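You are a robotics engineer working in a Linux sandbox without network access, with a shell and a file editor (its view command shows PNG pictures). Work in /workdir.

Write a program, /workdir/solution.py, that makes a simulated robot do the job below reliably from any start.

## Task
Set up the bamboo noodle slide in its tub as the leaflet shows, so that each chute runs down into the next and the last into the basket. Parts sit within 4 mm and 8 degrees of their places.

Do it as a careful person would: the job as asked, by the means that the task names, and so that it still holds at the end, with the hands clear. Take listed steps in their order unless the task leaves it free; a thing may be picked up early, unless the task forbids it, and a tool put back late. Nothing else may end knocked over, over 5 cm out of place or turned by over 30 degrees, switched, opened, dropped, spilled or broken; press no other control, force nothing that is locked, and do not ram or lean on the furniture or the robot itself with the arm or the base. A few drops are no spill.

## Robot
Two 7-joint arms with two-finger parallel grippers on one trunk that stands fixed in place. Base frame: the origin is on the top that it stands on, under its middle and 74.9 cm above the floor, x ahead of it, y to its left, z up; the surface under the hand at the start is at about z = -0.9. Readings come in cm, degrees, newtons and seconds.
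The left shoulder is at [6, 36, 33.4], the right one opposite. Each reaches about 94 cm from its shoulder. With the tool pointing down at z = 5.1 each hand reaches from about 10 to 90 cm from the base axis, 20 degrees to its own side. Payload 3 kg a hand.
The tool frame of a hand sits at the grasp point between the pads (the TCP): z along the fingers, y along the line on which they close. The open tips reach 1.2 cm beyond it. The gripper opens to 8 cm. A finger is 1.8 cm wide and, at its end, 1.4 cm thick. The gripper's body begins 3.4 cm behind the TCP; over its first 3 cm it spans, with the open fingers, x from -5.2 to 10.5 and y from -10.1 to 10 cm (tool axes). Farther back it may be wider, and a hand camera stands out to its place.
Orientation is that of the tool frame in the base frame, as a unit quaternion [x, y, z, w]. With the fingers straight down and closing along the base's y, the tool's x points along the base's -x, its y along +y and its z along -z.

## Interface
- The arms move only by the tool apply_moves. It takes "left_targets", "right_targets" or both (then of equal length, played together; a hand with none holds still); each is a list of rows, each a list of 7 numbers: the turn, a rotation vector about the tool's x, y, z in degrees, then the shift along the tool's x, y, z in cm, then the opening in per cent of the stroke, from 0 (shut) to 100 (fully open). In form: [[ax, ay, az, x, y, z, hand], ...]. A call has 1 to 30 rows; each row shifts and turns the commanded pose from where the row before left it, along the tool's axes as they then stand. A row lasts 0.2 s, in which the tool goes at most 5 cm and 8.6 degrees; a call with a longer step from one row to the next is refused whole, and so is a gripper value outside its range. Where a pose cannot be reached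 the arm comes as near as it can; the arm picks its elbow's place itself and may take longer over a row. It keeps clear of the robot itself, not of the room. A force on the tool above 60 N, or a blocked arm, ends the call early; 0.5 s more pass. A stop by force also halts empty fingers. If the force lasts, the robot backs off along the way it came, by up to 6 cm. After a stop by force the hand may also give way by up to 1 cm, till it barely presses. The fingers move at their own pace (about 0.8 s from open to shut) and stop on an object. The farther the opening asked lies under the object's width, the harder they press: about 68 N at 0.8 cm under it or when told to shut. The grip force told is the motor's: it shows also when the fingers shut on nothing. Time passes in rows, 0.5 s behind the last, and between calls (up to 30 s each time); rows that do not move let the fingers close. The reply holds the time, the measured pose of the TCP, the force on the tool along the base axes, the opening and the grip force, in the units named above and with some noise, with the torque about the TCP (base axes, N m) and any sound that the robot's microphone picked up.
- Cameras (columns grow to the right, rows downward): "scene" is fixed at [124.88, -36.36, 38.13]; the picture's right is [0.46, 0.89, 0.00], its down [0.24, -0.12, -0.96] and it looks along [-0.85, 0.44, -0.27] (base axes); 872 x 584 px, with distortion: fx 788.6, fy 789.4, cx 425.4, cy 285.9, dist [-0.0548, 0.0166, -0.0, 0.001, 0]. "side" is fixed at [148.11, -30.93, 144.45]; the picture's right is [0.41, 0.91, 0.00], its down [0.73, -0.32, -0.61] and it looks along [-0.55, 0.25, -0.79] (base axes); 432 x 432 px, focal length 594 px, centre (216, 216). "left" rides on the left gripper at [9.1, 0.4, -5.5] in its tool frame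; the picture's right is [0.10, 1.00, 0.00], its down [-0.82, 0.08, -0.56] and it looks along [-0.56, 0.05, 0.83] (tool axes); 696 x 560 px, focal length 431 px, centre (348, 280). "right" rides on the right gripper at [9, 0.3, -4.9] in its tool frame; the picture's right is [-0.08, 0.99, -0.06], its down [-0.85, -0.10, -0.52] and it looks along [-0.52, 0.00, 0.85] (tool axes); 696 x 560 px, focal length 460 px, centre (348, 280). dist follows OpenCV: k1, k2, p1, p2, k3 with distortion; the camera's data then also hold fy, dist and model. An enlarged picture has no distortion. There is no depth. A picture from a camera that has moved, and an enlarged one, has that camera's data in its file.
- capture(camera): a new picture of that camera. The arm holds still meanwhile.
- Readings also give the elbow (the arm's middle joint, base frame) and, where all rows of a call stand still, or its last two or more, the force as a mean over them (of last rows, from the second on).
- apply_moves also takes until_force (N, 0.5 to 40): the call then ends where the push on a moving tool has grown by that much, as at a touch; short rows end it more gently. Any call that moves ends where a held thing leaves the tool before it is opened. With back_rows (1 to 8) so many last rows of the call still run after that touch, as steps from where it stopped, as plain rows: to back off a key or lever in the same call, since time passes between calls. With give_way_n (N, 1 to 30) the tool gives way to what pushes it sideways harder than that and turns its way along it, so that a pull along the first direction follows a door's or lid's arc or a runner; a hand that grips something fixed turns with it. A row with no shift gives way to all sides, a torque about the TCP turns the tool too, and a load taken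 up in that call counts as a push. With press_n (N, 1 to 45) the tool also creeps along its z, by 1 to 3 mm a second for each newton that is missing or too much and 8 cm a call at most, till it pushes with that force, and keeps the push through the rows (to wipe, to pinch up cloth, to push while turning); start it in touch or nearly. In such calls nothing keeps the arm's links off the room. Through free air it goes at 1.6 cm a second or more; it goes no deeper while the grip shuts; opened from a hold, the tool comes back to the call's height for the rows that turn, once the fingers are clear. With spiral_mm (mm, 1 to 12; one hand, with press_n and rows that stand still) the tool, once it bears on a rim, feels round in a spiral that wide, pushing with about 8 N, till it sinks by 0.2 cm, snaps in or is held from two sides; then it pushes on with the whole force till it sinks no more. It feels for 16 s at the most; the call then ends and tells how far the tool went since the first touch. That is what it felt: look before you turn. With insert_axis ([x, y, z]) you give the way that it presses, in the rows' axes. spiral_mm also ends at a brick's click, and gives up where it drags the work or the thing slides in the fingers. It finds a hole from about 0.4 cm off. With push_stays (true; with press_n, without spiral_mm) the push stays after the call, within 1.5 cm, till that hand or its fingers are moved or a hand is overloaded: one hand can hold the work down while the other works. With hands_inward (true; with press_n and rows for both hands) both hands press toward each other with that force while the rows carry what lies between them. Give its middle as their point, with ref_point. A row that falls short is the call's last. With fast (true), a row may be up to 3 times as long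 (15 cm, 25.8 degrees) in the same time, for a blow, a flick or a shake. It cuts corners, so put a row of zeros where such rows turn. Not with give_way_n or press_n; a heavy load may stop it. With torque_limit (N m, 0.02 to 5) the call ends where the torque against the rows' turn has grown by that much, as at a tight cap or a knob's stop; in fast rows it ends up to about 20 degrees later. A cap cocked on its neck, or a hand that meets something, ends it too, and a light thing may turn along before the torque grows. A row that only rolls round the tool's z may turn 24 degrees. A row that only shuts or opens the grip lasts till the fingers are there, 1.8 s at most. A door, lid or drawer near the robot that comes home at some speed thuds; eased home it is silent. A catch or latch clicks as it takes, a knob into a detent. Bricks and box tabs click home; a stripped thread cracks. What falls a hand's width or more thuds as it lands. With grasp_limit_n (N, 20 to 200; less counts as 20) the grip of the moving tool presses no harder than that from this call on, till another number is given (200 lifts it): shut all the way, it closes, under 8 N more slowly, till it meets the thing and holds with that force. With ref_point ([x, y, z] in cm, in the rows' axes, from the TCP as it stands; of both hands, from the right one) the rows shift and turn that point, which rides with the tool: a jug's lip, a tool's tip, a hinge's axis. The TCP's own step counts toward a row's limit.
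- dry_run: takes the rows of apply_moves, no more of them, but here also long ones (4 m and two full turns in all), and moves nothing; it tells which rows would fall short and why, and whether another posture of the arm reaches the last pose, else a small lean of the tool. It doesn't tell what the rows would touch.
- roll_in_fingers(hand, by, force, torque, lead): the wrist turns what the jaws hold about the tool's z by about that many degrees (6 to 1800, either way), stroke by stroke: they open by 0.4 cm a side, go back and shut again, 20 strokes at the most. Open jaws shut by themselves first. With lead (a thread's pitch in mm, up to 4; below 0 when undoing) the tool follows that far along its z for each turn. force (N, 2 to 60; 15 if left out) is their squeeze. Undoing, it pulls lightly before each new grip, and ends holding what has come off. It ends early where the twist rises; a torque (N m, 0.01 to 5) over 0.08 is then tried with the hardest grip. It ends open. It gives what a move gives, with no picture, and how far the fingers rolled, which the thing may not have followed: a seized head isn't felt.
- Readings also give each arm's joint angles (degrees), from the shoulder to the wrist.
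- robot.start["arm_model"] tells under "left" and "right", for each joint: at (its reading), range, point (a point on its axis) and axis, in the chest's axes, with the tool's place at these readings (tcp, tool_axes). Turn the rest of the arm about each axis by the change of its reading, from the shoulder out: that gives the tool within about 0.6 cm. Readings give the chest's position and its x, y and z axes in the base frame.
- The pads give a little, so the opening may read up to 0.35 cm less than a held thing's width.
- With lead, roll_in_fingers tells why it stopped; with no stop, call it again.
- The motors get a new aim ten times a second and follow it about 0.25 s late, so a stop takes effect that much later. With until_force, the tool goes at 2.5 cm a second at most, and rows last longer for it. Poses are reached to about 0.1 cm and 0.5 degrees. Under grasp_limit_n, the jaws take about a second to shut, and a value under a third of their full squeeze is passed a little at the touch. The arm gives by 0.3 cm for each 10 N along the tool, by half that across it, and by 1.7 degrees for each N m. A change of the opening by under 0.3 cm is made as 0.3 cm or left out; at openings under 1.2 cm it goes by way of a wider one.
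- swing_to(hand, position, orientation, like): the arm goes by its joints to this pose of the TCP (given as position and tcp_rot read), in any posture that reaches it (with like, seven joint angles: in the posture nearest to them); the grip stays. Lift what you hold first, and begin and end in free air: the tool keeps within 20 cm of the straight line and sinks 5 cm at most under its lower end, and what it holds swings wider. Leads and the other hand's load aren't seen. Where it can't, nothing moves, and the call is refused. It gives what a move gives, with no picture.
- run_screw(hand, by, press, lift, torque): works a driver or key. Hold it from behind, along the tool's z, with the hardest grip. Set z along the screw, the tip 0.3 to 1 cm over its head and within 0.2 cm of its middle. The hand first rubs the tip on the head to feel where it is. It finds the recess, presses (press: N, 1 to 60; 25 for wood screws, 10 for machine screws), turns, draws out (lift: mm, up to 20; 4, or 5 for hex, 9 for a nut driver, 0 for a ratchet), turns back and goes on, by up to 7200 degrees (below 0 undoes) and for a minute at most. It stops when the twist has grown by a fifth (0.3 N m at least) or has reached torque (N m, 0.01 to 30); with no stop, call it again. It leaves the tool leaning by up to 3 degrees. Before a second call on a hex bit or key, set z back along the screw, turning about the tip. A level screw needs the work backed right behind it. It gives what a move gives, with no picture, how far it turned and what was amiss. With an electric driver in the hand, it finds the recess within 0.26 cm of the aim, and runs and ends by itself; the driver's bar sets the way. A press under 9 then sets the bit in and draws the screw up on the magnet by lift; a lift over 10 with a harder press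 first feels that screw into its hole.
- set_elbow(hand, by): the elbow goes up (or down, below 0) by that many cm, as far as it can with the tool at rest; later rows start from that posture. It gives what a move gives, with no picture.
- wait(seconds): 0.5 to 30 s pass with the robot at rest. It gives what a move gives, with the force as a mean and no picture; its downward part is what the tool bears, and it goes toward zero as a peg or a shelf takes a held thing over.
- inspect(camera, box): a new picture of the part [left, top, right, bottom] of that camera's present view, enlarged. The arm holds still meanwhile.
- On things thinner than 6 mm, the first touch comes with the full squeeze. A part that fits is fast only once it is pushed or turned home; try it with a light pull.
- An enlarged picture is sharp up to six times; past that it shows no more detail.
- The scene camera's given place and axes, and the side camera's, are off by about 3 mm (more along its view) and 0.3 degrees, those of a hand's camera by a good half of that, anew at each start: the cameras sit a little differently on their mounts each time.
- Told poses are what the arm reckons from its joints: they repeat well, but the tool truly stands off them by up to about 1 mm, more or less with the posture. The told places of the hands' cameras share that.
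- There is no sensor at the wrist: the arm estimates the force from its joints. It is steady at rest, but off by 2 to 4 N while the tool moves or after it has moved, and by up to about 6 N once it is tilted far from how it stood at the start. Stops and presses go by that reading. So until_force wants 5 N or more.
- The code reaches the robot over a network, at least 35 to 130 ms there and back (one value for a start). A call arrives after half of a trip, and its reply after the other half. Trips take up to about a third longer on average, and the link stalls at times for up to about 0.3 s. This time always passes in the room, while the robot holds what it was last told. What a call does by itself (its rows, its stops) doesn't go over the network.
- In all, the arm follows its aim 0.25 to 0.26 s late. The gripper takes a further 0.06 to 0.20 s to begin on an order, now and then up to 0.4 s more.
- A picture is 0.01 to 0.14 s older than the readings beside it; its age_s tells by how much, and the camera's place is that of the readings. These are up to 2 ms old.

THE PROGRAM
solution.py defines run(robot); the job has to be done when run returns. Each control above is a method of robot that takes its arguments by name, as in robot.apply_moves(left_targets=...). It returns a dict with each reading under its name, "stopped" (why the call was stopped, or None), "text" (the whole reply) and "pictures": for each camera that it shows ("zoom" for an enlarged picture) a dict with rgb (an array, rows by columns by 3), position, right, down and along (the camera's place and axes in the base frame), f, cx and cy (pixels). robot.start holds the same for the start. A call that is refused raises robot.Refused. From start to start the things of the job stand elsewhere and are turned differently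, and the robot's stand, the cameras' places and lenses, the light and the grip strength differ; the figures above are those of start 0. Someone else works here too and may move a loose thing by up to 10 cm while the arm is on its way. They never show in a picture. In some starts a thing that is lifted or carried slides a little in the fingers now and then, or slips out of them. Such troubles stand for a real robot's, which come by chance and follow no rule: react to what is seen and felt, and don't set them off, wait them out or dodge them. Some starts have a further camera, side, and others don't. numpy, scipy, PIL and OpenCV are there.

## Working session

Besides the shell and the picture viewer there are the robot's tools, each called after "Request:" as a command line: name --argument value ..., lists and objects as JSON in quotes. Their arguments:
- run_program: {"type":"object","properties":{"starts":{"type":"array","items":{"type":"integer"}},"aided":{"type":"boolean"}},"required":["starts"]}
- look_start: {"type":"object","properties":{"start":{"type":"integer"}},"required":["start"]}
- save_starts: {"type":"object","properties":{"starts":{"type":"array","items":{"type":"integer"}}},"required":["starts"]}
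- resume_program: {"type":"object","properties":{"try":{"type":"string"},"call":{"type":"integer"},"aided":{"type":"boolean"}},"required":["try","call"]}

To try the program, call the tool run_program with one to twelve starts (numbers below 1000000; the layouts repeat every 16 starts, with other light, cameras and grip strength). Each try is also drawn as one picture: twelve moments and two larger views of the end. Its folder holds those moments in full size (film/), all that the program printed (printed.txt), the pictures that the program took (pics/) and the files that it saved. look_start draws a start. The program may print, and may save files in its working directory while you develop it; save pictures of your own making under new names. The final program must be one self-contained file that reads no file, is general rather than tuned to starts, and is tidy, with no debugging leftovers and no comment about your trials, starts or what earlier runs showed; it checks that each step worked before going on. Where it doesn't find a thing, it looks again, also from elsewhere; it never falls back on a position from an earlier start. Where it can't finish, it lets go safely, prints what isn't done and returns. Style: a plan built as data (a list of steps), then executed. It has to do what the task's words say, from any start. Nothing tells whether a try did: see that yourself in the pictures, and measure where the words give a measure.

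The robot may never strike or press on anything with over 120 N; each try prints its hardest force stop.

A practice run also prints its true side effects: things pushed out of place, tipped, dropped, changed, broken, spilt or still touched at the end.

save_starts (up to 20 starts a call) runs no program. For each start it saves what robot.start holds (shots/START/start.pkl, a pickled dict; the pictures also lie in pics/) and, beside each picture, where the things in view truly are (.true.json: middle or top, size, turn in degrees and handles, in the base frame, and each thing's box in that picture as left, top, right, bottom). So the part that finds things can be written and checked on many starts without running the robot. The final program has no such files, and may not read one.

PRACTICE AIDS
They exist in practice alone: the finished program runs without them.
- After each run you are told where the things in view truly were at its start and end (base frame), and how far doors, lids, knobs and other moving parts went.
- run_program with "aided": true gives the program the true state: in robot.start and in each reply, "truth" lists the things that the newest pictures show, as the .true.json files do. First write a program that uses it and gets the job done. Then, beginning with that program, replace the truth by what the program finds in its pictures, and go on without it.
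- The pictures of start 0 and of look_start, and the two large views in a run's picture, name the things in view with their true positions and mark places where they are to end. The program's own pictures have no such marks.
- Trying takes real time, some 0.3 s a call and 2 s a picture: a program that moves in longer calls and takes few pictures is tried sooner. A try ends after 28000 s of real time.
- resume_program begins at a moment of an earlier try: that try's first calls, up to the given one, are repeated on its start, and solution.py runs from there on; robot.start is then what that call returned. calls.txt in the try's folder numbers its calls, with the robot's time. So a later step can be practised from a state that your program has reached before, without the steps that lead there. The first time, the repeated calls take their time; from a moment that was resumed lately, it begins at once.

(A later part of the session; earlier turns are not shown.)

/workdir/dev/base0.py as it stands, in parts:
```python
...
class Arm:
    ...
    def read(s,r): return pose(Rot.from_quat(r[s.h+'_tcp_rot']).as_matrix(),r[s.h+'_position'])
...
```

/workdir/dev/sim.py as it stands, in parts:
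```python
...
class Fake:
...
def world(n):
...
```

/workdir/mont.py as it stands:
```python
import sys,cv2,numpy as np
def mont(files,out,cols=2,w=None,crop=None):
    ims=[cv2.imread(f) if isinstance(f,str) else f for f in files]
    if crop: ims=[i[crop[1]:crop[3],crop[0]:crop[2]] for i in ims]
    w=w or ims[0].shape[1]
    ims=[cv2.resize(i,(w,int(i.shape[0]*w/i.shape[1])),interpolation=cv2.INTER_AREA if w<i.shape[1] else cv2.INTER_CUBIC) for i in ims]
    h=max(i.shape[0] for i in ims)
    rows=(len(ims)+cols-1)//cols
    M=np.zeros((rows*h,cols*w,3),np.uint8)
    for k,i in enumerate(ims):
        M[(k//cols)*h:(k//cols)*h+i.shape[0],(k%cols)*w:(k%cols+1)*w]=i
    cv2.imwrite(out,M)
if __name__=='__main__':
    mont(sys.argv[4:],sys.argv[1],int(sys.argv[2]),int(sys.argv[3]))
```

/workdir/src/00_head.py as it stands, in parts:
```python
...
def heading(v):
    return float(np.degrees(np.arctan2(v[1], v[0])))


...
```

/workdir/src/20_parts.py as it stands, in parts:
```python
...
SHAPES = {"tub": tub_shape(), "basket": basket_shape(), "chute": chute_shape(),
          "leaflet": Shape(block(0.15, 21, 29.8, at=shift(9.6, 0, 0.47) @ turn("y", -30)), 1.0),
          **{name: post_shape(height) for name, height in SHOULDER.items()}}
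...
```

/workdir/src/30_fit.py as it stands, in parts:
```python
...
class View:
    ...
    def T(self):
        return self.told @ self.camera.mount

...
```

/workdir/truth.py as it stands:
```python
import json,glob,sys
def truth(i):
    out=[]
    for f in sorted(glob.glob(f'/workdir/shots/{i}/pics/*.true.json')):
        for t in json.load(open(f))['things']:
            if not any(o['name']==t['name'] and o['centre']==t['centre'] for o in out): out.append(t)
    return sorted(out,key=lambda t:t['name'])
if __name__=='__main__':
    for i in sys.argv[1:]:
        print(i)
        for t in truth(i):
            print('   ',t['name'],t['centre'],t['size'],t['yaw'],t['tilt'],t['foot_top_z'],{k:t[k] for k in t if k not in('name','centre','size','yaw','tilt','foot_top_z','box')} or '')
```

```bash
cd /workdir && cat src/30_fit.py src/40_search.py
```

```text
# ---------------------------------------------------------------- pictures and edge fitting

def camera_pose(picture):
    u, _, vt = np.linalg.svd(np.array([picture["right"], picture["down"], picture["along"]]).T)
    return pose(u @ vt, picture["position"])


class Camera:
    """What is learnt about a camera: how it sits off its told place, and the gains that make white white."""

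    def __init__(self, name):
        self.name, self.mount, self.gains = name, np.eye(4), np.ones(3, np.float32)


class View:
    """One picture, with the things that block it."""

    def __init__(self, picture, camera, blinds=()):
        self.camera, self.blinds, self.told = camera, list(blinds), camera_pose(picture)
        self.f, self.centre = picture["f"], np.array([picture["cx"], picture["cy"]]) - 0.5
        self.rgb = cv2.GaussianBlur(np.asarray(picture["rgb"], np.float32), (0, 0), 0.8) * camera.gains
        self.extent = np.array(self.rgb.shape[1::-1])

    @property
    def T(self):
        return self.told @ self.camera.mount

    def project(self, points):
        local = carry(inverse(self.T), points)
        depth = np.maximum(local[..., 2], 0.1)
        return local[..., :2] / depth[..., None] * self.f + self.centre, depth

    def framed(self, pixels, margin=3):
        return np.all((pixels >= margin) & (pixels <= self.extent - 1 - margin), -1)

    def sees(self, points, others=()):
        seen = self.framed(self.project(points)[0])
        for other in [*self.blinds, *others]:
            if seen.any():
                seen[seen] = ~other.hides(self.T[:3, 3], points[seen])
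        return seen

    def colours(self, pixels):
        return cv2.remap(self.rgb, pixels.astype(np.float32), None, cv2.INTER_LINEAR, None, cv2.BORDER_REPLICATE)

    def skin(self, thing, others=()):
        """The colours that the picture shows on the thing, and the paints that are due there."""
        points, paints = thing.shape.skin(thing.inward(self.T[:3, 3]))
        points = thing.outward(points)
        seen = self.sees(points, others)
        u, v = self.project(points[seen])[0].round().astype(int).T
        return self.rgb[v, u], paints[seen]


def greenness(rgb):
    return np.log((rgb[..., 1] + 10) / (np.maximum(rgb[..., 0], rgb[..., 2]) + 10))


def is_green(rgb):
    return np.clip((greenness(rgb) - 0.03) / 0.08, 0, 1)


CONTRAST = np.array([[0.33, 0.34, 0.33], [-1.6, 1.6, 0.0], [0.5, 0.5, -1.0]], np.float32).T
FAINT_EDGE = 0.022


class Trace:
    """The edges of a thing that a view should show, and the search for them in the picture."""

    def __init__(self, thing, view, others=()):
        self.thing, self.view = thing, view
        index, paints = thing.shape.outline(thing.inward(view.T[:3, 3]))
        seen = view.sees(thing.outward(thing.shape.edge_points[index]), others)
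        self.index, paints = index[seen], paints[seen]
        self.share = seen.mean()
        self.dark = (paints[:, 0] == DARK) * 1.0 - (paints[:, 1] == DARK)
        self.green = ((paints[:, 0] == GREEN) * 1.0 - (paints[:, 1] == GREEN)) * (self.dark == 0)

    def search(self, reach):
        """Looks across each edge, up to reach cm away. Sets how far off it was found, and how clearly."""
        thing, view = self.thing, self.view
        self.points = thing.outward(thing.shape.edge_points[self.index])
        pixels, depth = view.project(self.points)
        ahead = view.project(self.points + 0.01 * thing.shape.edge_ways[self.index] @ thing.T[:3, :3].T)[0]
        along = unit(ahead - pixels)
        left = np.c_[along[:, 1], -along[:, 0]]
        self.pixel = depth / view.f
        span = np.maximum(reach / self.pixel, 2.0)
        stride = np.maximum(span / 24, 0.7)
        half = int(np.ceil(np.max(span / stride))) + 2
        offsets = np.arange(-half, half + 1) * stride[:, None]
        line = pixels[:, None] + offsets[..., None] * left[:, None]
        spread = (np.clip(0.05 / self.pixel, 0.8, 3.0)[:, None] * along)[:, None]
        rgb = sum(view.colours(line + k * spread) for k in (-2, -1, 0, 1, 2)) / 5
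        change = rgb[:, 2:] - rgb[:, :-2]
        level = ndimage.uniform_filter1d(rgb, 7, axis=1)[:, 1:-1] + 20
        strength = np.linalg.norm(change / level @ CONTRAST, axis=2)
        green = greenness(rgb)
        wrong = (self.dark[:, None] * change.sum(2) > 0) | (self.green[:, None] * (green[:, 2:] - green[:, :-2]) < 0)
        steep = np.linalg.norm(change @ CONTRAST, axis=2)
        before, here, after = steep[:, :-2], steep[:, 1:-1], steep[:, 2:]
        peak = (here >= before) & (here > after) & ~wrong[:, 1:-1] & view.framed(line[:, 2:-2], 1)
        found = offsets[:, 2:-2] + stride[:, None] * (after - before) / np.maximum(4 * here - 2 * (before + after), 1e-6)
        clear = np.where(peak, strength[:, 1:-1] ** 2 / (strength[:, 1:-1] ** 2 + (2 * FAINT_EDGE) ** 2), 0)
        found = np.where(peak, found, 0)
        merit = clear * strength[:, 1:-1] ** 0.3 * np.exp(-(found / span[:, None]) ** 2)
        best = np.arange(len(pixels)), merit.argmax(1)
        self.off, self.clear, self.span = found[best] * self.pixel, clear[best], span * self.pixel
        slant = np.sum(left * (pixels - view.centre), 1) / view.f
        self.across = np.c_[left, -slant] @ view.T[:3, :3].T
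        return self

    def weights(self, off):
        noise = 0.03 ** 2 + (0.5 * self.pixel) ** 2
        return self.clear / noise / (1 + (off / (0.35 * self.span)) ** 2) ** 2

    def by_pose(self, pivot):
        """How the edges move in the picture with a turn about the pivot and with a shift."""
        return np.c_[np.cross(self.points - pivot, self.across), self.across]

    def hits(self):
        self.search(0.12)
        return self.clear * np.exp(-self.off ** 2 / (0.07 ** 2 + self.pixel ** 2))


def traces(thing, views, others=()):
    near = [view for view in views if view.framed(view.project(thing.cloud[::5])[0]).any()]
    others = [other for other in others if other is not thing]
    return [trace for trace in (Trace(thing, view, others) for view in near) if len(trace.index) >= 12]


def nudged(T, step, pivot):
    rotation = spin(step[:3])
    return pose(rotation, pivot - rotation @ pivot + step[3:6]) @ T


def robust_step(found, slopes, stiffness, pull=0.0):
    """The least-squares step that lays the edges on those found, with little heed to strays."""
    step = np.zeros(len(stiffness))
    for soften in (3.0, 1.7, 1.0):
        normal, right = np.diag(stiffness), stiffness * pull
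        for trace, slope in zip(found, slopes):
            weight = trace.weights((trace.off - slope @ step) / soften)
            normal, right = normal + slope.T @ (slope * weight[:, None]), right + slope.T @ (weight * trace.off)
        step = np.linalg.solve(normal, right)
    return step


COARSE = (0.9, 0.6, 0.4, 0.25, 0.15)
FINE = (0.3, 0.18, 0.1, 0.07)


def fit(group, views, others=(), reaches=FINE, level=False, cameras=(), resize=False):
    """Moves a rigid group of things onto its edges in the views. With level, its tilt is kept.

    The mounts of the given cameras, and with resize the size of the things, are fitted along with it.
    """
    others = [other for other in others if other not in group]
    stiffness = np.r_[[1e10 if level else 3e3] * 2, 1e3, [100.0] * 3, 1e3 if resize else 1e14,
                      ([3e6] * 3 + [900] * 3) * len(cameras)]
    pull = np.zeros(len(stiffness))
    for reach in reaches:
        found = [t for thing in group for t in traces(thing, views, [*group, *others])]
        for _ in range(2 if found else 0):
            pivot, slopes = group[0].middle, []
            for trace in found:
                eye = trace.search(reach).view.T
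                by_size = np.sum((trace.points - trace.thing.T[:3, 3]) * trace.across, 1, keepdims=True)
                by_mounts = [-trace.by_pose(eye[:3, 3]) @ np.kron(np.eye(2), eye[:3, :3]) * (c is trace.view.camera)
                             for c in cameras]
                slopes.append(np.hstack([trace.by_pose(pivot), by_size, *by_mounts]))
            step = robust_step(found, slopes, stiffness, pull)
            pull[7:] -= step[7:]
            for thing in group:
                thing.T, thing.size = nudged(thing.T, step, pivot), thing.size * (1 + step[6])
            for camera, change in zip(cameras, step[7:].reshape(-1, 6)):
                camera.mount = camera.mount @ pose(spin(change[:3]), change[3:])


def judge(thing, views, others=()):
    """Sets and returns the thing's score: how well the views bear out its edges and its green, from 0 to 1."""
    found = traces(thing, views, others)
    thing.score = 0.0
    if found and max(trace.share for trace in found) > 0.2:
        colours, paints = map(np.concatenate, zip(*(trace.view.skin(thing, others) for trace in found)))
        green, plain = (is_green(colours[paints == paint]) for paint in (GREEN, PLAIN))
        few = 0.15 * len(paints) + 1
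        missing, surplus = np.sum(1 - green) / (len(green) + few), plain.sum() / (len(plain) + few)
        due = 0.78 if thing.kind in SHOULDER else 1.0    # a post has edges that are too fine to show
        thing.score = np.concatenate([trace.hits() for trace in found]).mean() / due * (1 - missing) * (1 - surplus)
    return thing.score


def best_fit(guesses, views, others=(), reaches=COARSE, **options):
    for guess in guesses:
        fit([guess], views, others, reaches, **options)
    return max(guesses, key=lambda guess: judge(guess, views, others))


def turn_to_tenon(post, views, others):
    """Turns a post about its axis till its square tenon matches the views."""
    def match(degrees):
        found = traces(Thing("tenon", TENON, top @ turn("z", degrees), post.size), views, others)
        return sum(np.sum(trace.hits() / (trace.pixel + 0.03)) for trace in found)

    others = [other for other in others if other is not post]
    top = post.T @ shift(z=SHOULDER[post.kind] * post.size)
    post.T = post.T @ turn("z", max(sorted(range(-45, 45, 5), key=abs), key=match))


def refit(part, views, others, guesses=()):
    """Fits a part anew that may have shifted a little, above all along its length. Returns its score."""
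    others = [other for other in others if other is not part]
    length = PIPE[:3, 0] if part.kind == "chute" else UP
    guesses = [part.at(T) for T in (*guesses, *(part.T @ shift(*length * by) for by in (0, -1.4, 1.4)))]
    part.T = best_fit([part.at(part.T), best_fit(guesses, views, others)], views, others, FINE).T
    if part.kind in SHOULDER:
        turn_to_tenon(part, views, others)
        fit([part], views, others, FINE[2:])
    return judge(part, views, others)


def balance_white(paper, views):
    """Sets the gains of each camera so that the paper looks white."""
    for camera in {view.camera for view in views}:
        own = [view for view in views if view.camera is camera]
        colours = np.concatenate([view.skin(paper)[0] for view in own]) + 1
        if len(colours) > 20:
            pale = colours[colours.min(1) >= np.median(colours.min(1))]
            gains = np.median(pale[:, 1:2] / pale, axis=0)
            camera.gains *= gains
            for view in own:
                view.rgb *= gains


# ---------------------------------------------------------------- finding things anywhere on the table

CELL, LAYER, WAYS = 0.4, 0.8, 8
FIRST_CELL, CELLS = np.array([0.0, -74.0]), (230, 370)    # the area within reach of the arms
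SURE, LIKELY = 0.53, 0.43    # scores at which a find is taken at once, and when nothing better turns up


def pixel_rays(view, step=1):
    u, v = ((np.arange(0, n, step) + (step - 1) / 2 - c) / view.f for n, c in zip(view.extent, view.centre))
    return np.dstack([*np.meshgrid(u, v), np.ones((len(v), len(u)))])


def open_pixels(view, others=()):
    """1 where the view shows the table and what is on it, 0 where something is in the way."""
    rays, eye = pixel_rays(view, 8) @ view.T[:3, :3].T, view.T[:3, 3]
    ground = eye + rays * (eye[2] + 2) / np.maximum(-rays[..., 2:], 0.1)
    seen = view.sees(ground.reshape(-1, 3), others).reshape(rays.shape[:2]).astype(np.float32)
    return cv2.resize(cv2.erode(seen, np.ones((3, 3))), tuple(view.extent))


def marks(view):
    """For each pixel: how much it looks like a level edge that runs in each of the WAYS, and how green it is."""
    level = cv2.blur(view.rgb, (7, 7)) + 20
    dx, dy = (cv2.Sobel(view.rgb, -1, *order, scale=0.25) / level @ CONTRAST for order in ((1, 0), (0, 1)))
    xx, yy, xy = np.sum(dx * dx, 2), np.sum(dy * dy, 2), np.sum(dx * dy, 2)
    slope = np.arctan2(2 * xy, xx - yy) / 2
    across = np.dstack([np.cos(slope), np.sin(slope)])
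    normal = np.dstack([across, -np.sum(across * pixel_rays(view)[..., :2], 2)]) @ view.T[:3, :3].T
    way = np.arctan2(normal[..., :1], -normal[..., 1:2]) - np.arange(WAYS) * np.pi / WAYS
    clear = (xx + yy) / (xx + yy + (4 * FAINT_EDGE) ** 2)
    edges = clear[..., None] * np.maximum(np.cos(2 * way.astype(np.float32)), 0) ** 2
    edges = cv2.blur(cv2.dilate(edges, np.ones((3, 3))), (3, 3))
    return np.dstack([edges - cv2.blur(edges, (31, 31)), cv2.blur(is_green(view.rgb), (3, 3))])


def from_above(view, image, z):
    """The view's image, laid on the cells of a level plane: rows go along x, columns along y."""
    lens = np.array([[view.f, 0, view.centre[0]], [0, view.f, view.centre[1]], [0, 0, 1]])
    plane = np.array([[0, CELL, FIRST_CELL[0]], [CELL, 0, FIRST_CELL[1]], [0, 0, z], [0, 0, 1]])
    return cv2.warpPerspective(image, lens @ inverse(view.T)[:3] @ plane, CELLS[::-1],
                               flags=cv2.INTER_LINEAR | cv2.WARP_INVERSE_MAP)


def stencil(thing):
    """The points at which the thing leaves marks when seen from above, and which mark each leaves."""
    shape, rotation = thing.shape, thing.T[:3, :3]
    index = shape.outline(thing.inward(thing.middle + [1, 2, 60]))[0]
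    index = index[np.abs(shape.edge_ways[index] @ rotation[2]) < 0.5]
    ways = shape.edge_ways[index] @ rotation.T
    green = shape.cloud[((shape.paint == GREEN) & (shape.normals @ rotation[2] > -0.05))[shape.cloud_faces]][::7]
    points = thing.outward(np.r_[shape.edge_points[index], green])
    kinds = np.r_[np.arctan2(ways[:, 1], ways[:, 0]) * WAYS / np.pi, np.full(len(green), np.nan)]
    some = np.linspace(0, len(points) - 1, min(len(points), 120)).astype(int)
    return points[some], kinds[some]


class Volume:
    """The marks that the views agree on, in layers of cells over the table; known things are left out."""

    def __init__(self, views, heights, known=()):
        self.heights = np.asarray(heights)
        total = np.zeros((len(heights), *CELLS, WAYS + 2), np.float32)
        for view in views:
            seen = open_pixels(view, known)[..., None]
            image = np.dstack([marks(view) * seen, seen])
            for layer, z in zip(total, heights):
                layer += from_above(view, image, z)
        self.marks = np.ascontiguousarray((total[..., :-1] / (total[..., -1:] + 0.7)).transpose(0, 3, 1, 2))

    def guesses(self, models, yaws, count):
        """The best places and yaws for the models, which are given at the table's origin."""
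        found = []
        for model in models:
            points, kinds = stencil(model)
            layers = np.abs(points[:, 2:] - self.heights).argmin(1)
            for yaw in yaws:
                cells = (carry(turn("z", yaw), points)[:, :2] / CELL).round().astype(int)
                channels = np.nan_to_num((kinds + yaw * WAYS / 180).round() % WAYS, nan=WAYS).astype(int)
                rows, columns = self.marks.shape[2:] - np.ptp(cells, axis=0)
                votes = np.zeros((rows, columns), np.float32)
                for (i, j), layer, channel in zip(cells - cells.min(0), layers, channels):
                    votes += self.marks[layer, channel, i:i + rows, j:j + columns]
                for _ in range(5):
                    i, j = np.unravel_index(votes.argmax(), votes.shape)
                    place = shift(*FIRST_CELL + ([i, j] - cells.min(0)) * CELL)
                    found.append((votes[i, j] / len(points), model.at(place @ turn("z", yaw) @ model.T)))
                    votes[max(i - 8, 0):i + 9, max(j - 8, 0):j + 9] = -np.inf
        kept = []
        for _, guess in sorted(found, key=lambda entry: -entry[0]):
            if all(np.greater(apart(guess.T, other.T), (1.5, 25)).any() for other in kept):
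                kept.append(guess)
                if len(kept) == count:
                    break
        return kept


def find_tub(views, before, parts):
    """Finds the tub; the first time, also the size of the kit and the table's height."""
    models = [before.at(shift(z=before.T[2, 3]))] if before else [
        Thing("tub", SHAPES["tub"], shift(z=z), size) for size in np.arange(0.9, 1.11, 0.04) for z in (-1.2, -0.4, 0.4)]
    guesses = Volume(views, np.arange(-2, 5, LAYER)).guesses(models, range(0, 360, 3), 5)
    tub = best_fit(guesses + copies([before]), views, parts, level=True, resize=not before)
    beside = [tub.at(tub.T @ shift(x, y)) for x, y in itertools.product((-0.6, 0.6), repeat=2)]
    return best_fit([tub] + beside, views, parts, COARSE[2:], level=True, resize=not before)


def find_leaflet(views, before, tub, parts):
    model = Thing("leaflet", SHAPES["leaflet"], shift(z=tub.T[2, 3]))
    volume = Volume(views, [model.corners[:, 2].min(), model.corners[:, 2].max()])
    guesses = volume.guesses([model], range(-60, 61, 2), 6) + copies([before])
    return best_fit(guesses, views, [tub, *parts], (2, 1.4) + COARSE, level=True)


def copies(things):
    return [thing.at(thing.T) for thing in things if thing]


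def overlap(a, b):
    return np.mean(cKDTree(a.cloud).query(b.cloud, distance_upper_bound=0.5)[0] < 1) > 0.12


def find_parts(close, far, tub, leaflet, known, hints):
    """Finds the parts of the kit that aren't known: at the hinted poses, standing anywhere, or else lying anywhere."""
    views, table = close + far, tub.T[2, 3]
    parts, doubtful = list(known), []
    for lying, least in ((False, SURE), (True, LIKELY)):
        wanted = KIT - Counter(part.kind for part in parts)
        if not wanted:
            break
        volume = Volume(close, table + np.arange(0, 21, LAYER), [leaflet, *parts])
        guesses = [] if lying else copies(hints)
        for kind, count in wanted.items():
            for attitude in FALLEN[kind] if lying else [pose()]:
                models = [resting(Thing(kind, SHAPES[kind], attitude, tub.size), 0, 0, table + floor)
                          for floor in (0, BOARD, 2 * BOARD)]
                guesses += volume.guesses(models, range(0, 360, 6) if lying or kind == "chute" else [0], 1 + 2 * count)
        doubtful += [best_fit([guess], views, [tub, leaflet, *parts]) for guess in guesses]
        while doubtful := [guess for guess in doubtful if wanted[guess.kind] and guess.score > 0.2
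                           and not any(overlap(part, guess) for part in parts)]:
            best = max(doubtful, key=lambda guess: judge(guess, views, [tub, leaflet, *parts]))
            if refit(best, views, [tub, leaflet, *parts]) < least:
                break
            parts.append(best)
            wanted[best.kind] -= 1
    return parts


def find_boards(views, table):
    """Points all over the tops of the blue boards, and those of them that are well off their edges and pegs."""
    blue = 0
    for view in views:
        bluish = (view.rgb[..., 2] > 1.12 * view.rgb[..., 0] + 2) * open_pixels(view)
        blue = blue + from_above(view, bluish, table + BOARD)
    bare = ndimage.binary_opening(blue > 1.5)
    labels, count = ndimage.label(ndimage.binary_closing(bare, iterations=4))
    tops = np.zeros(CELLS, np.uint8)
    for label in range(1, count + 1):
        cells = np.argwhere(labels.T == label)
        if len(cells) * CELL ** 2 > 150:
            cv2.fillConvexPoly(tops, cv2.convexHull(cells.astype(np.int32)), 1)
    flat = (ndimage.distance_transform_edt(tops) * CELL > 5) & (ndimage.distance_transform_edt(bare) * CELL > 3)
    return [np.c_[FIRST_CELL + np.argwhere(mask) * CELL, np.full(mask.sum(), table + BOARD)]
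            for mask in (ndimage.binary_dilation(tops, iterations=2), flat)]
```

```bash
cd /workdir && cat dev/sim.py dev/why.py dev/debug.py dev/t_search.py; ls runs; ls tmp | head -50
```

```text
"""Kinematic stand-in for the robot: exercises the planner without pictures."""
import sys,pickle,os,time,io,contextlib
sys.path.insert(0,'/workdir'); os.chdir('/workdir')
import glob
exec(''.join(open(f).read() for f in sorted(glob.glob('src/*.py'))))
from truth import truth
np.set_printoptions(suppress=True,linewidth=200,precision=2)
def debug(*a): pass
class Fake:
    class Refused(Exception): pass
    def __init__(s,n):
        s.start=pickle.load(open(f'shots/{n}/start.pkl','rb')); s.r={k:v for k,v in s.start.items() if k!='pictures'}; s.r['stopped']=None
        s.h={k:Hand(s,k) for k in('left','right')}; s.aim={k:h.tool for k,h in s.h.items()}; s.rows=0; s.minslack=99
    def put(s,k,T,j):
        s.aim[k]=T; s.r[k+'_position']=T[:3,3].tolist(); s.r[k+'_tcp_rot']=Rotation.from_matrix(T[:3,:3]).as_quat().tolist(); s.r[k+'_joint angles']=list(j)
    def apply_moves(s,left_targets=None,right_targets=None,**o):
        k,rows=('left',left_targets) if left_targets else ('right',right_targets)
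        for r in rows:
            s.rows+=1
            assert np.linalg.norm(r[:3])<8.6 and np.linalg.norm(r[3:6])<5,r
            T=s.aim[k]@pose(spin(np.radians(r[:3])),r[3:6]); j=s.h[k].arm.solve(np.array(s.r[k+'_joint angles']),T,9)
            s.minslack=min(s.minslack,s.h[k].arm.slack(j))
            if j is None: print('UNREACHED'); break
            s.put(k,T,j); s.r[k+'_gripper_width']=r[6]/12.5 if r[6] else s.width
        return dict(s.r)
    def dry_run(s,**k): return {'text':''}
    def swing_to(s,hand,position,orientation,like):
        s.put(hand,pose(Rotation.from_quat(orientation).as_matrix(),position),like); return dict(s.r)
def world(n):
    alt={1:17,4:20,7:23,14:30,15:47}.get(n,n)
    T=truth(alt)
    tb=[x for x in T if 'tub' in x['name']][0]; s=tb['size'][0]/27; z=tb['foot_top_z'][0]
    if os.path.exists(f'tmp/found{alt}.pkl'): th=[Thing(k,SHAPES[k],M,sz) for k,M,sz in pickle.load(open(f'tmp/found{alt}.pkl','rb'))[0]]; z=th[0].T[2,3]
    else:
        th=[Thing('tub',SHAPES['tub'],shift(*tb['centre'][:2],z)@turn('z',tb['yaw']),s)]
        L=[x for x in T+truth(alt+16) if 'leaflet' in x['name']]; L=L[0] if L else {'centre':[20,4],'yaw':90}
        th.append(Thing('leaflet',SHAPES['leaflet'],shift(*L['centre'][:2],z)@turn('z',L['yaw']-90)))
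        for x in T:
            k={'bamboo chute':'chute','catch basket':'basket'}.get(x['name'],x['name'].split()[0])
            if k in KIT and 'board' not in x['name']: th.append(Thing(k,SHAPES[k],shift(*x['centre'][:2],x['foot_top_z'][0])@turn('z',x['yaw']),s))
    B=[];F=[]
    for x in T:
        if 'board' in x['name']:
            a,b=np.array(x['size'][:2])/2; g=np.array([(u,v,0) for u in np.arange(-a,a,.4) for v in np.arange(-b,b,.4)]); M=shift(*x['centre'][:2],z+.8)@turn('z',x['yaw'])
            B.append(carry(M,g)); m=(np.abs(g[:,0])<a-5.6)&(np.abs(g[:,1])<b-5.6)
            if 'chute' in x['name']: m&=np.abs(g[:,0])>3.6
            F.append(carry(M,g[m]))
    return alt,th,np.concatenate(B),np.concatenate(F)
def simulate(n,change=None,verbose=False):
    alt,th,B,F=world(n); rb=Fake(alt)
    if change: change(th,B)
    def survey(self,plan):
        for h in self.hands: self.park(h)
        if not self.tub: self.tub,self.leaflet,*self.parts=th; self.boards,self.flat_spots=B,F
        self.take_stock(plan)
    Scene.survey=survey; Scene.look_closely=lambda *a:[]; Scene.check_unmoved=lambda *a:None; Scene.far_views=lambda *a:[]; Scene.hand_view=lambda *a:None
    g=globals(); g['judge']=lambda *a:1.0; g['best_fit']=lambda *a:type('X',(),{'score':1.0}); g['SPARE_ROUNDS']=6
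    if '_pick' not in g: g['_pick']=g['pick_up']
    def pk(scene,hand,part,grip): rb.width=grip.width; _pick(scene,hand,part,grip)
    g['pick_up']=pk
    out=io.StringIO(); t=time.time()
    with contextlib.redirect_stdout(out): run(rb)
    L=[l for l in out.getvalue().splitlines() if not any(w in l for w in('settle','in hand','   at ','touched','left at','gripped'))]
    ok='set up' in L[-1]
    print(n,'OK' if ok else 'FAIL',len(th),'rows',rb.rows,'slack %.0f'%rb.minslack,'cpu %.0f'%(time.time()-t),'noroute',sum('no route' in l for l in L),'trouble',sum('Looking again' in l for l in L),' '.join(l.split()[1][0]+':'+l.split()[2][0]+l.split('cost ')[1].split()[0] for l in L if 'reach' in l),flush=True)
    if verbose or not ok: print('\n'.join(l for l in L if verbose or 'Looking' in l or 'Not done' in l))
    return ok
if __name__=='__main__':
    v='-v' in sys.argv
    for n in [int(a) for a in sys.argv[1:] if a!='-v'] or range(16): simulate(n,None,v)
import sys
exec(open('/workdir/dev/sim.py').read().split("if __name__=='__main__'")[0])
def can_follow(self,poses,obstacles):
    joints=self.joints
    for k,tool in enumerate(poses):
        j=self.arm.solve(joints,tool,5)
        if self.arm.slack(j)<min(3.0,self.arm.slack(self.joints)-.5) or j is None:
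            print('      limit',k,len(poses),tool[:3,3].round(),self.joints.round(),'->',(joints if j is None else j).round(),'want',self.arm.posture(poses[-1]).round()); return False
        joints=j
        if obstacles.room(*self.arm.balls(joints))<0:
            b=self.arm.balls(joints)[0]; d,i=obstacles.tree.query(b)
            print('      ball',k,len(poses),tool[:3,3].round(),joints.round(),d.argmin(),obstacles.points[i[d.argmin()]].round()); return False
    return True
Hand.can_follow=can_follow
class Stop(BaseException): pass
def withdraw(*a): raise Stop
_run=run
def run(r):
    try: _run(r)
    except Stop: pass
for n in map(int,sys.argv[1:]): simulate(n,None,True)


import time, pickle
np.set_printoptions(suppress=True, linewidth=200, precision=2)
_N = [0]
def _draw(view, things, everything):
    im = view.rgb[..., ::-1].clip(0, 255).astype('u1').copy()
    for th in things:
        for t in traces(th, [view], everything):
            for p, x in zip(*(lambda h: (view.project(t.points)[0], h))(t.hits())):
                cv2.circle(im, tuple(int(v) for v in p * 16), 18, (0, 0, 255) if x < .4 else (255, 255, 0), -1, cv2.LINE_AA, 4)
    return im
def debug(tag, scene, views, things):
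    _N[0] += 1
    show = things if tag != 'close' else things[:2]
    print(f"      [{_N[0]} {tag} t={max(h.reply['t'] for h in scene.hands):.0f} cpu={time.process_time():.0f}]", ("\n         " if tag == 'survey' else " | ").join(
        f"{t.kind} {t.score:.2f} {t.middle.round(2)} yaw {heading(t.T[:3, 0]):.1f} tilt {t.tilt:.1f}" for t in show))
    every = list(dict.fromkeys([*things, *scene.things]))
    if tag == 'survey': views = [views[1], views[4], views[-3], views[-1]]
    ims = [_draw(v, things, every) for v in views]
    ims = [cv2.resize(i, (int(i.shape[1] * 560 / i.shape[0]), 560), interpolation=cv2.INTER_AREA) for i in ims]
    cv2.imwrite(f"d{_N[0]:03d}_{tag}.jpg", np.hstack(ims))
SPARE_ROUNDS = 6
import pickle,sys,time
sys.path.insert(0,'/workdir')
exec(''.join(open(f'/workdir/src/{f}.py').read() for f in ('00_head','10_mesh','20_parts','30_fit','40_search','50_motion')))
from mont import mont
from truth import truth
np.set_printoptions(suppress=True,linewidth=200,precision=2)
def draw(view,things,scale=1):
    im=cv2.resize(view.rgb[...,::-1].clip(0,255).astype('u1'),None,fx=scale,fy=scale,interpolation=cv2.INTER_CUBIC)
    for th in things:
        for t in traces(th,[view],[o for o in things if o is not th]):
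            h=t.hits()
            for p,x in zip(view.project(t.points)[0],h): cv2.circle(im,tuple(int(v) for v in ((p+.5)*scale-.5)*16),20,(0,0,255) if x<.4 else (255,255,0),-1,cv2.LINE_AA,4)
    return im
def load(n):
    st,log=pickle.load(open(f'/workdir/runs/008_start{n}/survey.pkl','rb'))
    class Fake: start=st
    hands=[Hand(Fake(),k) for k in ('left','right')]
    mounts={c:Camera(c) for c in ('left','right','scene')}
    views=[]
    for c,p,r in log:
        for h,x in zip(hands,r): h.reply=x
        bl=[b for h in hands for b in (h.body() if h.name!=c else [boxes_thing(hand_boxes(h.width)[:5]+np.array([[-.12],[.12]]),h.tool)])]
        views.append(View(p,mounts[c],bl))
    return views,mounts,hands
STARTS=[0,17,2,3,20,5,6,23,9,13,30,47]
def near(th,n):
    x=min(truth(n),key=lambda x:np.linalg.norm(np.array(x['centre'])-th.middle))
    per={'basket':1,'chute':360,'tub':360}.get(th.kind,90)
    return f"{th.kind} {th.score:.2f} d={np.linalg.norm(th.middle-x['centre']):.2f}/{wrap(heading(th.T[:3,0])-x['yaw'],per):.0f}/{th.tilt-x['tilt']:.0f}"
if __name__=='__main__':
  ims=[]
  for n in map(int,sys.argv[1:]) if sys.argv[1:] else STARTS:
    views,mounts,hands=load(n)
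    t=time.time()
    close,far=views[:12],views[12:]
    tub=find_tub(close,far); leaf=find_leaflet(views,tub); balance_white(leaf,views)
    for v in views: v.blinds.append(leaf)
    t1=time.time()
    parts=find_parts(close,far,tub,[])
    bare,tops=find_boards(close,tub.T[2,3])
    print(n,round(t1-t,1),round(time.time()-t1,1),'leaf %.2f'%leaf.score,' | '.join(near(p,n) for p in [tub]+parts))
    pickle.dump(([(p.kind,p.T,p.size) for p in [tub,leaf]+parts],bare,tops),open(f'tmp/found{n}.pkl','wb'))
    im=np.zeros(bare.shape+(3,),'u1'); c=((tops[:,:2]-TABLE_AREA[0])/CELL).round().astype(int); im[c[:,0],c[:,1]]=90; im[bare]=(255,100,0)
    for p in [tub,leaf]+parts:
        c=((p.cloud[:,:2]-TABLE_AREA[0])/CELL).round().astype(int); im[c[:,0],c[:,1],1]=255
    ims.append(im)
  mont(ims,'tmp/m.png',4,370)
002_start13
004_start16
005_start14
006_start15
007_start31
008_start0
008_start13
008_start17
008_start2
008_start20
008_start23
008_start3
008_start30
008_start47
008_start5
008_start6
008_start9
009_start3
a.txt
b.txt
base0.pkl
base13.pkl
base17.pkl
base2.pkl
base20.pkl
base23.pkl
base3.pkl
base30.pkl
base47.pkl
base5.pkl
base6.pkl
base9.pkl
found0.pkl
found13.pkl
found17.pkl
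found2.pkl
found20.pkl
found23.pkl
found3.pkl
found30.pkl
found47.pkl
found5.pkl
found6.pkl
found9.pkl
m.png
m2.png
s0.png
src_ctx1
```

```bash
cd /workdir && cat mont.py truth.py; python3 - <<'E'
import cv2,glob
from mont import mont
ims=[]
for n in (3,6,13,14,15,12):
    f=sorted(glob.glob(f'shots/{n}/pics/*scene*.png'))[0]
    ims.append(cv2.imread(f))
mont(ims,'tmp/m.png',3,600)
E
```

```text
import sys,cv2,numpy as np
def mont(files,out,cols=2,w=None,crop=None):
    ims=[cv2.imread(f) if isinstance(f,str) else f for f in files]
    if crop: ims=[i[crop[1]:crop[3],crop[0]:crop[2]] for i in ims]
    w=w or ims[0].shape[1]
    ims=[cv2.resize(i,(w,int(i.shape[0]*w/i.shape[1])),interpolation=cv2.INTER_AREA if w<i.shape[1] else cv2.INTER_CUBIC) for i in ims]
    h=max(i.shape[0] for i in ims)
    rows=(len(ims)+cols-1)//cols
    M=np.zeros((rows*h,cols*w,3),np.uint8)
    for k,i in enumerate(ims):
        M[(k//cols)*h:(k//cols)*h+i.shape[0],(k%cols)*w:(k%cols+1)*w]=i
    cv2.imwrite(out,M)
if __name__=='__main__':
    mont(sys.argv[4:],sys.argv[1],int(sys.argv[2]),int(sys.argv[3]))
import json,glob,sys
def truth(i):
    out=[]
    for f in sorted(glob.glob(f'/workdir/shots/{i}/pics/*.true.json')):
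        for t in json.load(open(f))['things']:
            if not any(o['name']==t['name'] and o['centre']==t['centre'] for o in out): out.append(t)
    return sorted(out,key=lambda t:t['name'])
if __name__=='__main__':
    for i in sys.argv[1:]:
        print(i)
        for t in truth(i):
            print('   ',t['name'],t['centre'],t['size'],t['yaw'],t['tilt'],t['foot_top_z'],{k:t[k] for k in t if k not in('name','centre','size','yaw','tilt','foot_top_z','box')} or '')
```

View /workdir/tmp/m.png

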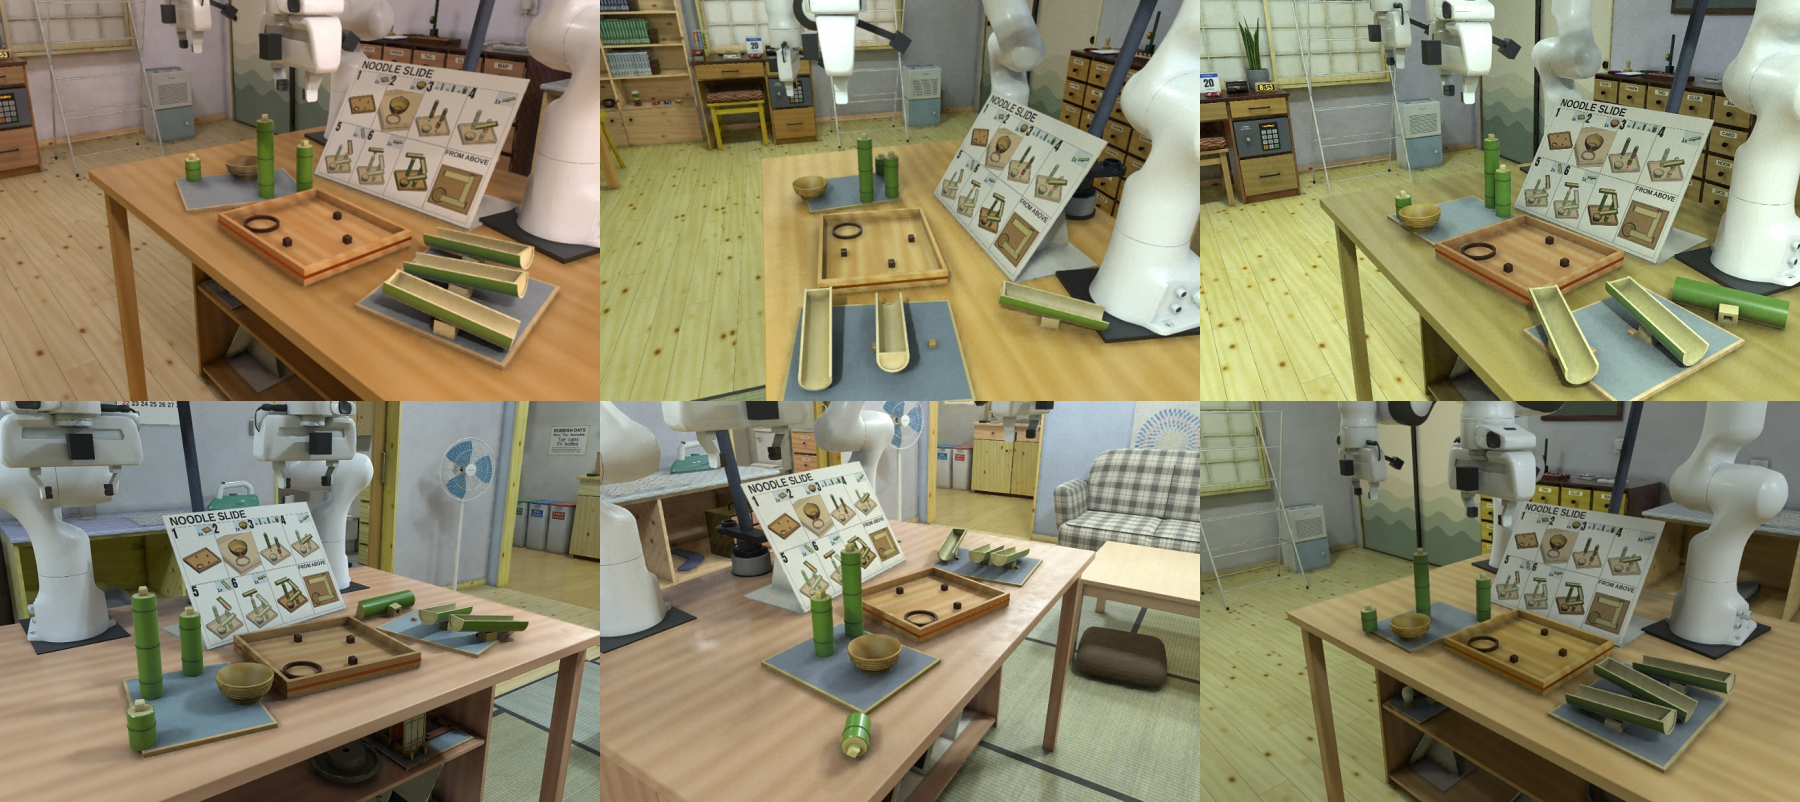

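```bash
cd /workdir && export OMP_NUM_THREADS=1 OPENBLAS_NUM_THREADS=1 && cat > tmp/q.py <<'E'
exec(open('/workdir/dev/sim.py').read().split("if __name__=='__main__'")[0])
E=[]
for n in range(32):
    rb=Fake(n)
    for h in rb.h.values(): E.append(np.r_[h.eye[:3,3],h.eye[:3,2],h.eye[:3,3]-1.7*h.eye[:3,1]])
E=np.array(E); print(E.min(0),E.max(0),sep='\n')
print(rb.start['text'][:1500] if 'text' in rb.start else rb.start.keys())
for n in range(16):
    alt,th,B,F=world(n); print(n,th[0].T[:3,3].round(1),round(heading(th[0].T[:3,0])),round(th[0].size,2),'leaf',th[1].T[:3,3].round(),round(heading(th[1].T[:3,0])),len(B),len(F))
print({k:len(s.cloud) for k,s in SHAPES.items()})
E
python3 tmp/q.py
```

```text
[ 8.   -0.68 -5.54 -0.63 -0.07  0.78  9.45 -0.83 -4.67]
[ 9.35  0.58 -4.84 -0.49  0.06  0.87 10.8   0.72 -3.83]
t: 0.0
left_position: [52.0, 17.42, 29.01]
left_tcp_rot: [0.0, 1.0, 0.0, 0.0]
left_ft_force: [0.0, 0.0, 0.0]
left_ft_torque: [0.0, 0.0, 0.0]
left_gripper_width: 7.99
left_gripper_force: 0.1
left_joint angles: [15.7, -6.0, 6.2, 132.1, 0.8, 53.9, 21.4]
left_elbow: [10.4, 33.8, 65.72]
right_position: [55.2, -30.13, 25.91]
right_tcp_rot: [0.0, 1.0, 0.0, 0.0]
right_ft_force: [0.0, 0.0, 0.0]
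right_ft_torque: [0.0, 0.0, 0.0]
right_gripper_width: 7.99
right_gripper_force: 0.0
right_joint angles: [4.8, -3.5, 2.0, 134.3, 0.2, 49.2, 6.7]
right_elbow: [12.21, -35.19, 65.49]
chest position: [-0.02, 0.02, 33.41]
chest axes: [[1.0, 0.0001, 0.0], [-0.0001, 1.0, 0.0], [0.0, 0.0, 1.0]]
0 [44.  12.1 -0.9] 107 0.98 leaf [20. -1. -1.] 22 6494 1002
1 [50.3  5.4 -0.1] 72 0.96 leaf [23.  5. -0.] -12 6406 1042
2 [50.2  3.9 -0.2] 79 1.0 leaf [24.  8. -0.] -9 3024 700
3 [47.7 17.1 -0.9] 99 0.98 leaf [16.  6. -1.] 14 6477 1075
4 [50.4 16.  -0.6] 87 0.97 leaf [22.  8. -1.] 6 6388 960
5 [49.4 12.1 -0.7] 29 0.98 leaf [20.  7. -1.] 3 6045 795
6 [49.7 13.6 -0.7] 92 1.0 leaf [19.  5. -1.] 11 6685 1055
7 [50.8 13.9 -0.6] 74 1.04 leaf [20.  8. -1.] -3 6639 1181
8 [49.2  1.2  0. ] 112 0.95 leaf [22. -1.  0.] 5 6681 1041
9 [49.3 -2.7 -0.3] 79 1.08 leaf [20. -5. -0.] -16 6470 1078
10 [49.1 -4.2 -0.5] 87 0.99 leaf [23.  6. -0.] -10 6516 960
11 [49.5  8.1  0. ] 91 0.94 leaf [23.  7.  0.] -7 6170 872
12 [44.9 18.  -0.7] 99 1.02 leaf [20.  4. -1.] 0 6532 994
13 [43.1 15.5 -0.8] 108 1.01 leaf [18.  5. -1.] 15 3294 858
14 [50.2  1.4 -0.3] 83 1.04 leaf [21.  3. -0.] 8 6311 957
15 [51.1  8.3 -0.2] 78 1.0 leaf [21.  9. -0.] 6 3111 759
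{'tub': 2521, 'basket': 1513, 'chute': 2021, 'leaflet': 2546, 'tall': 1352, 'medium': 939, 'short': 527}
```

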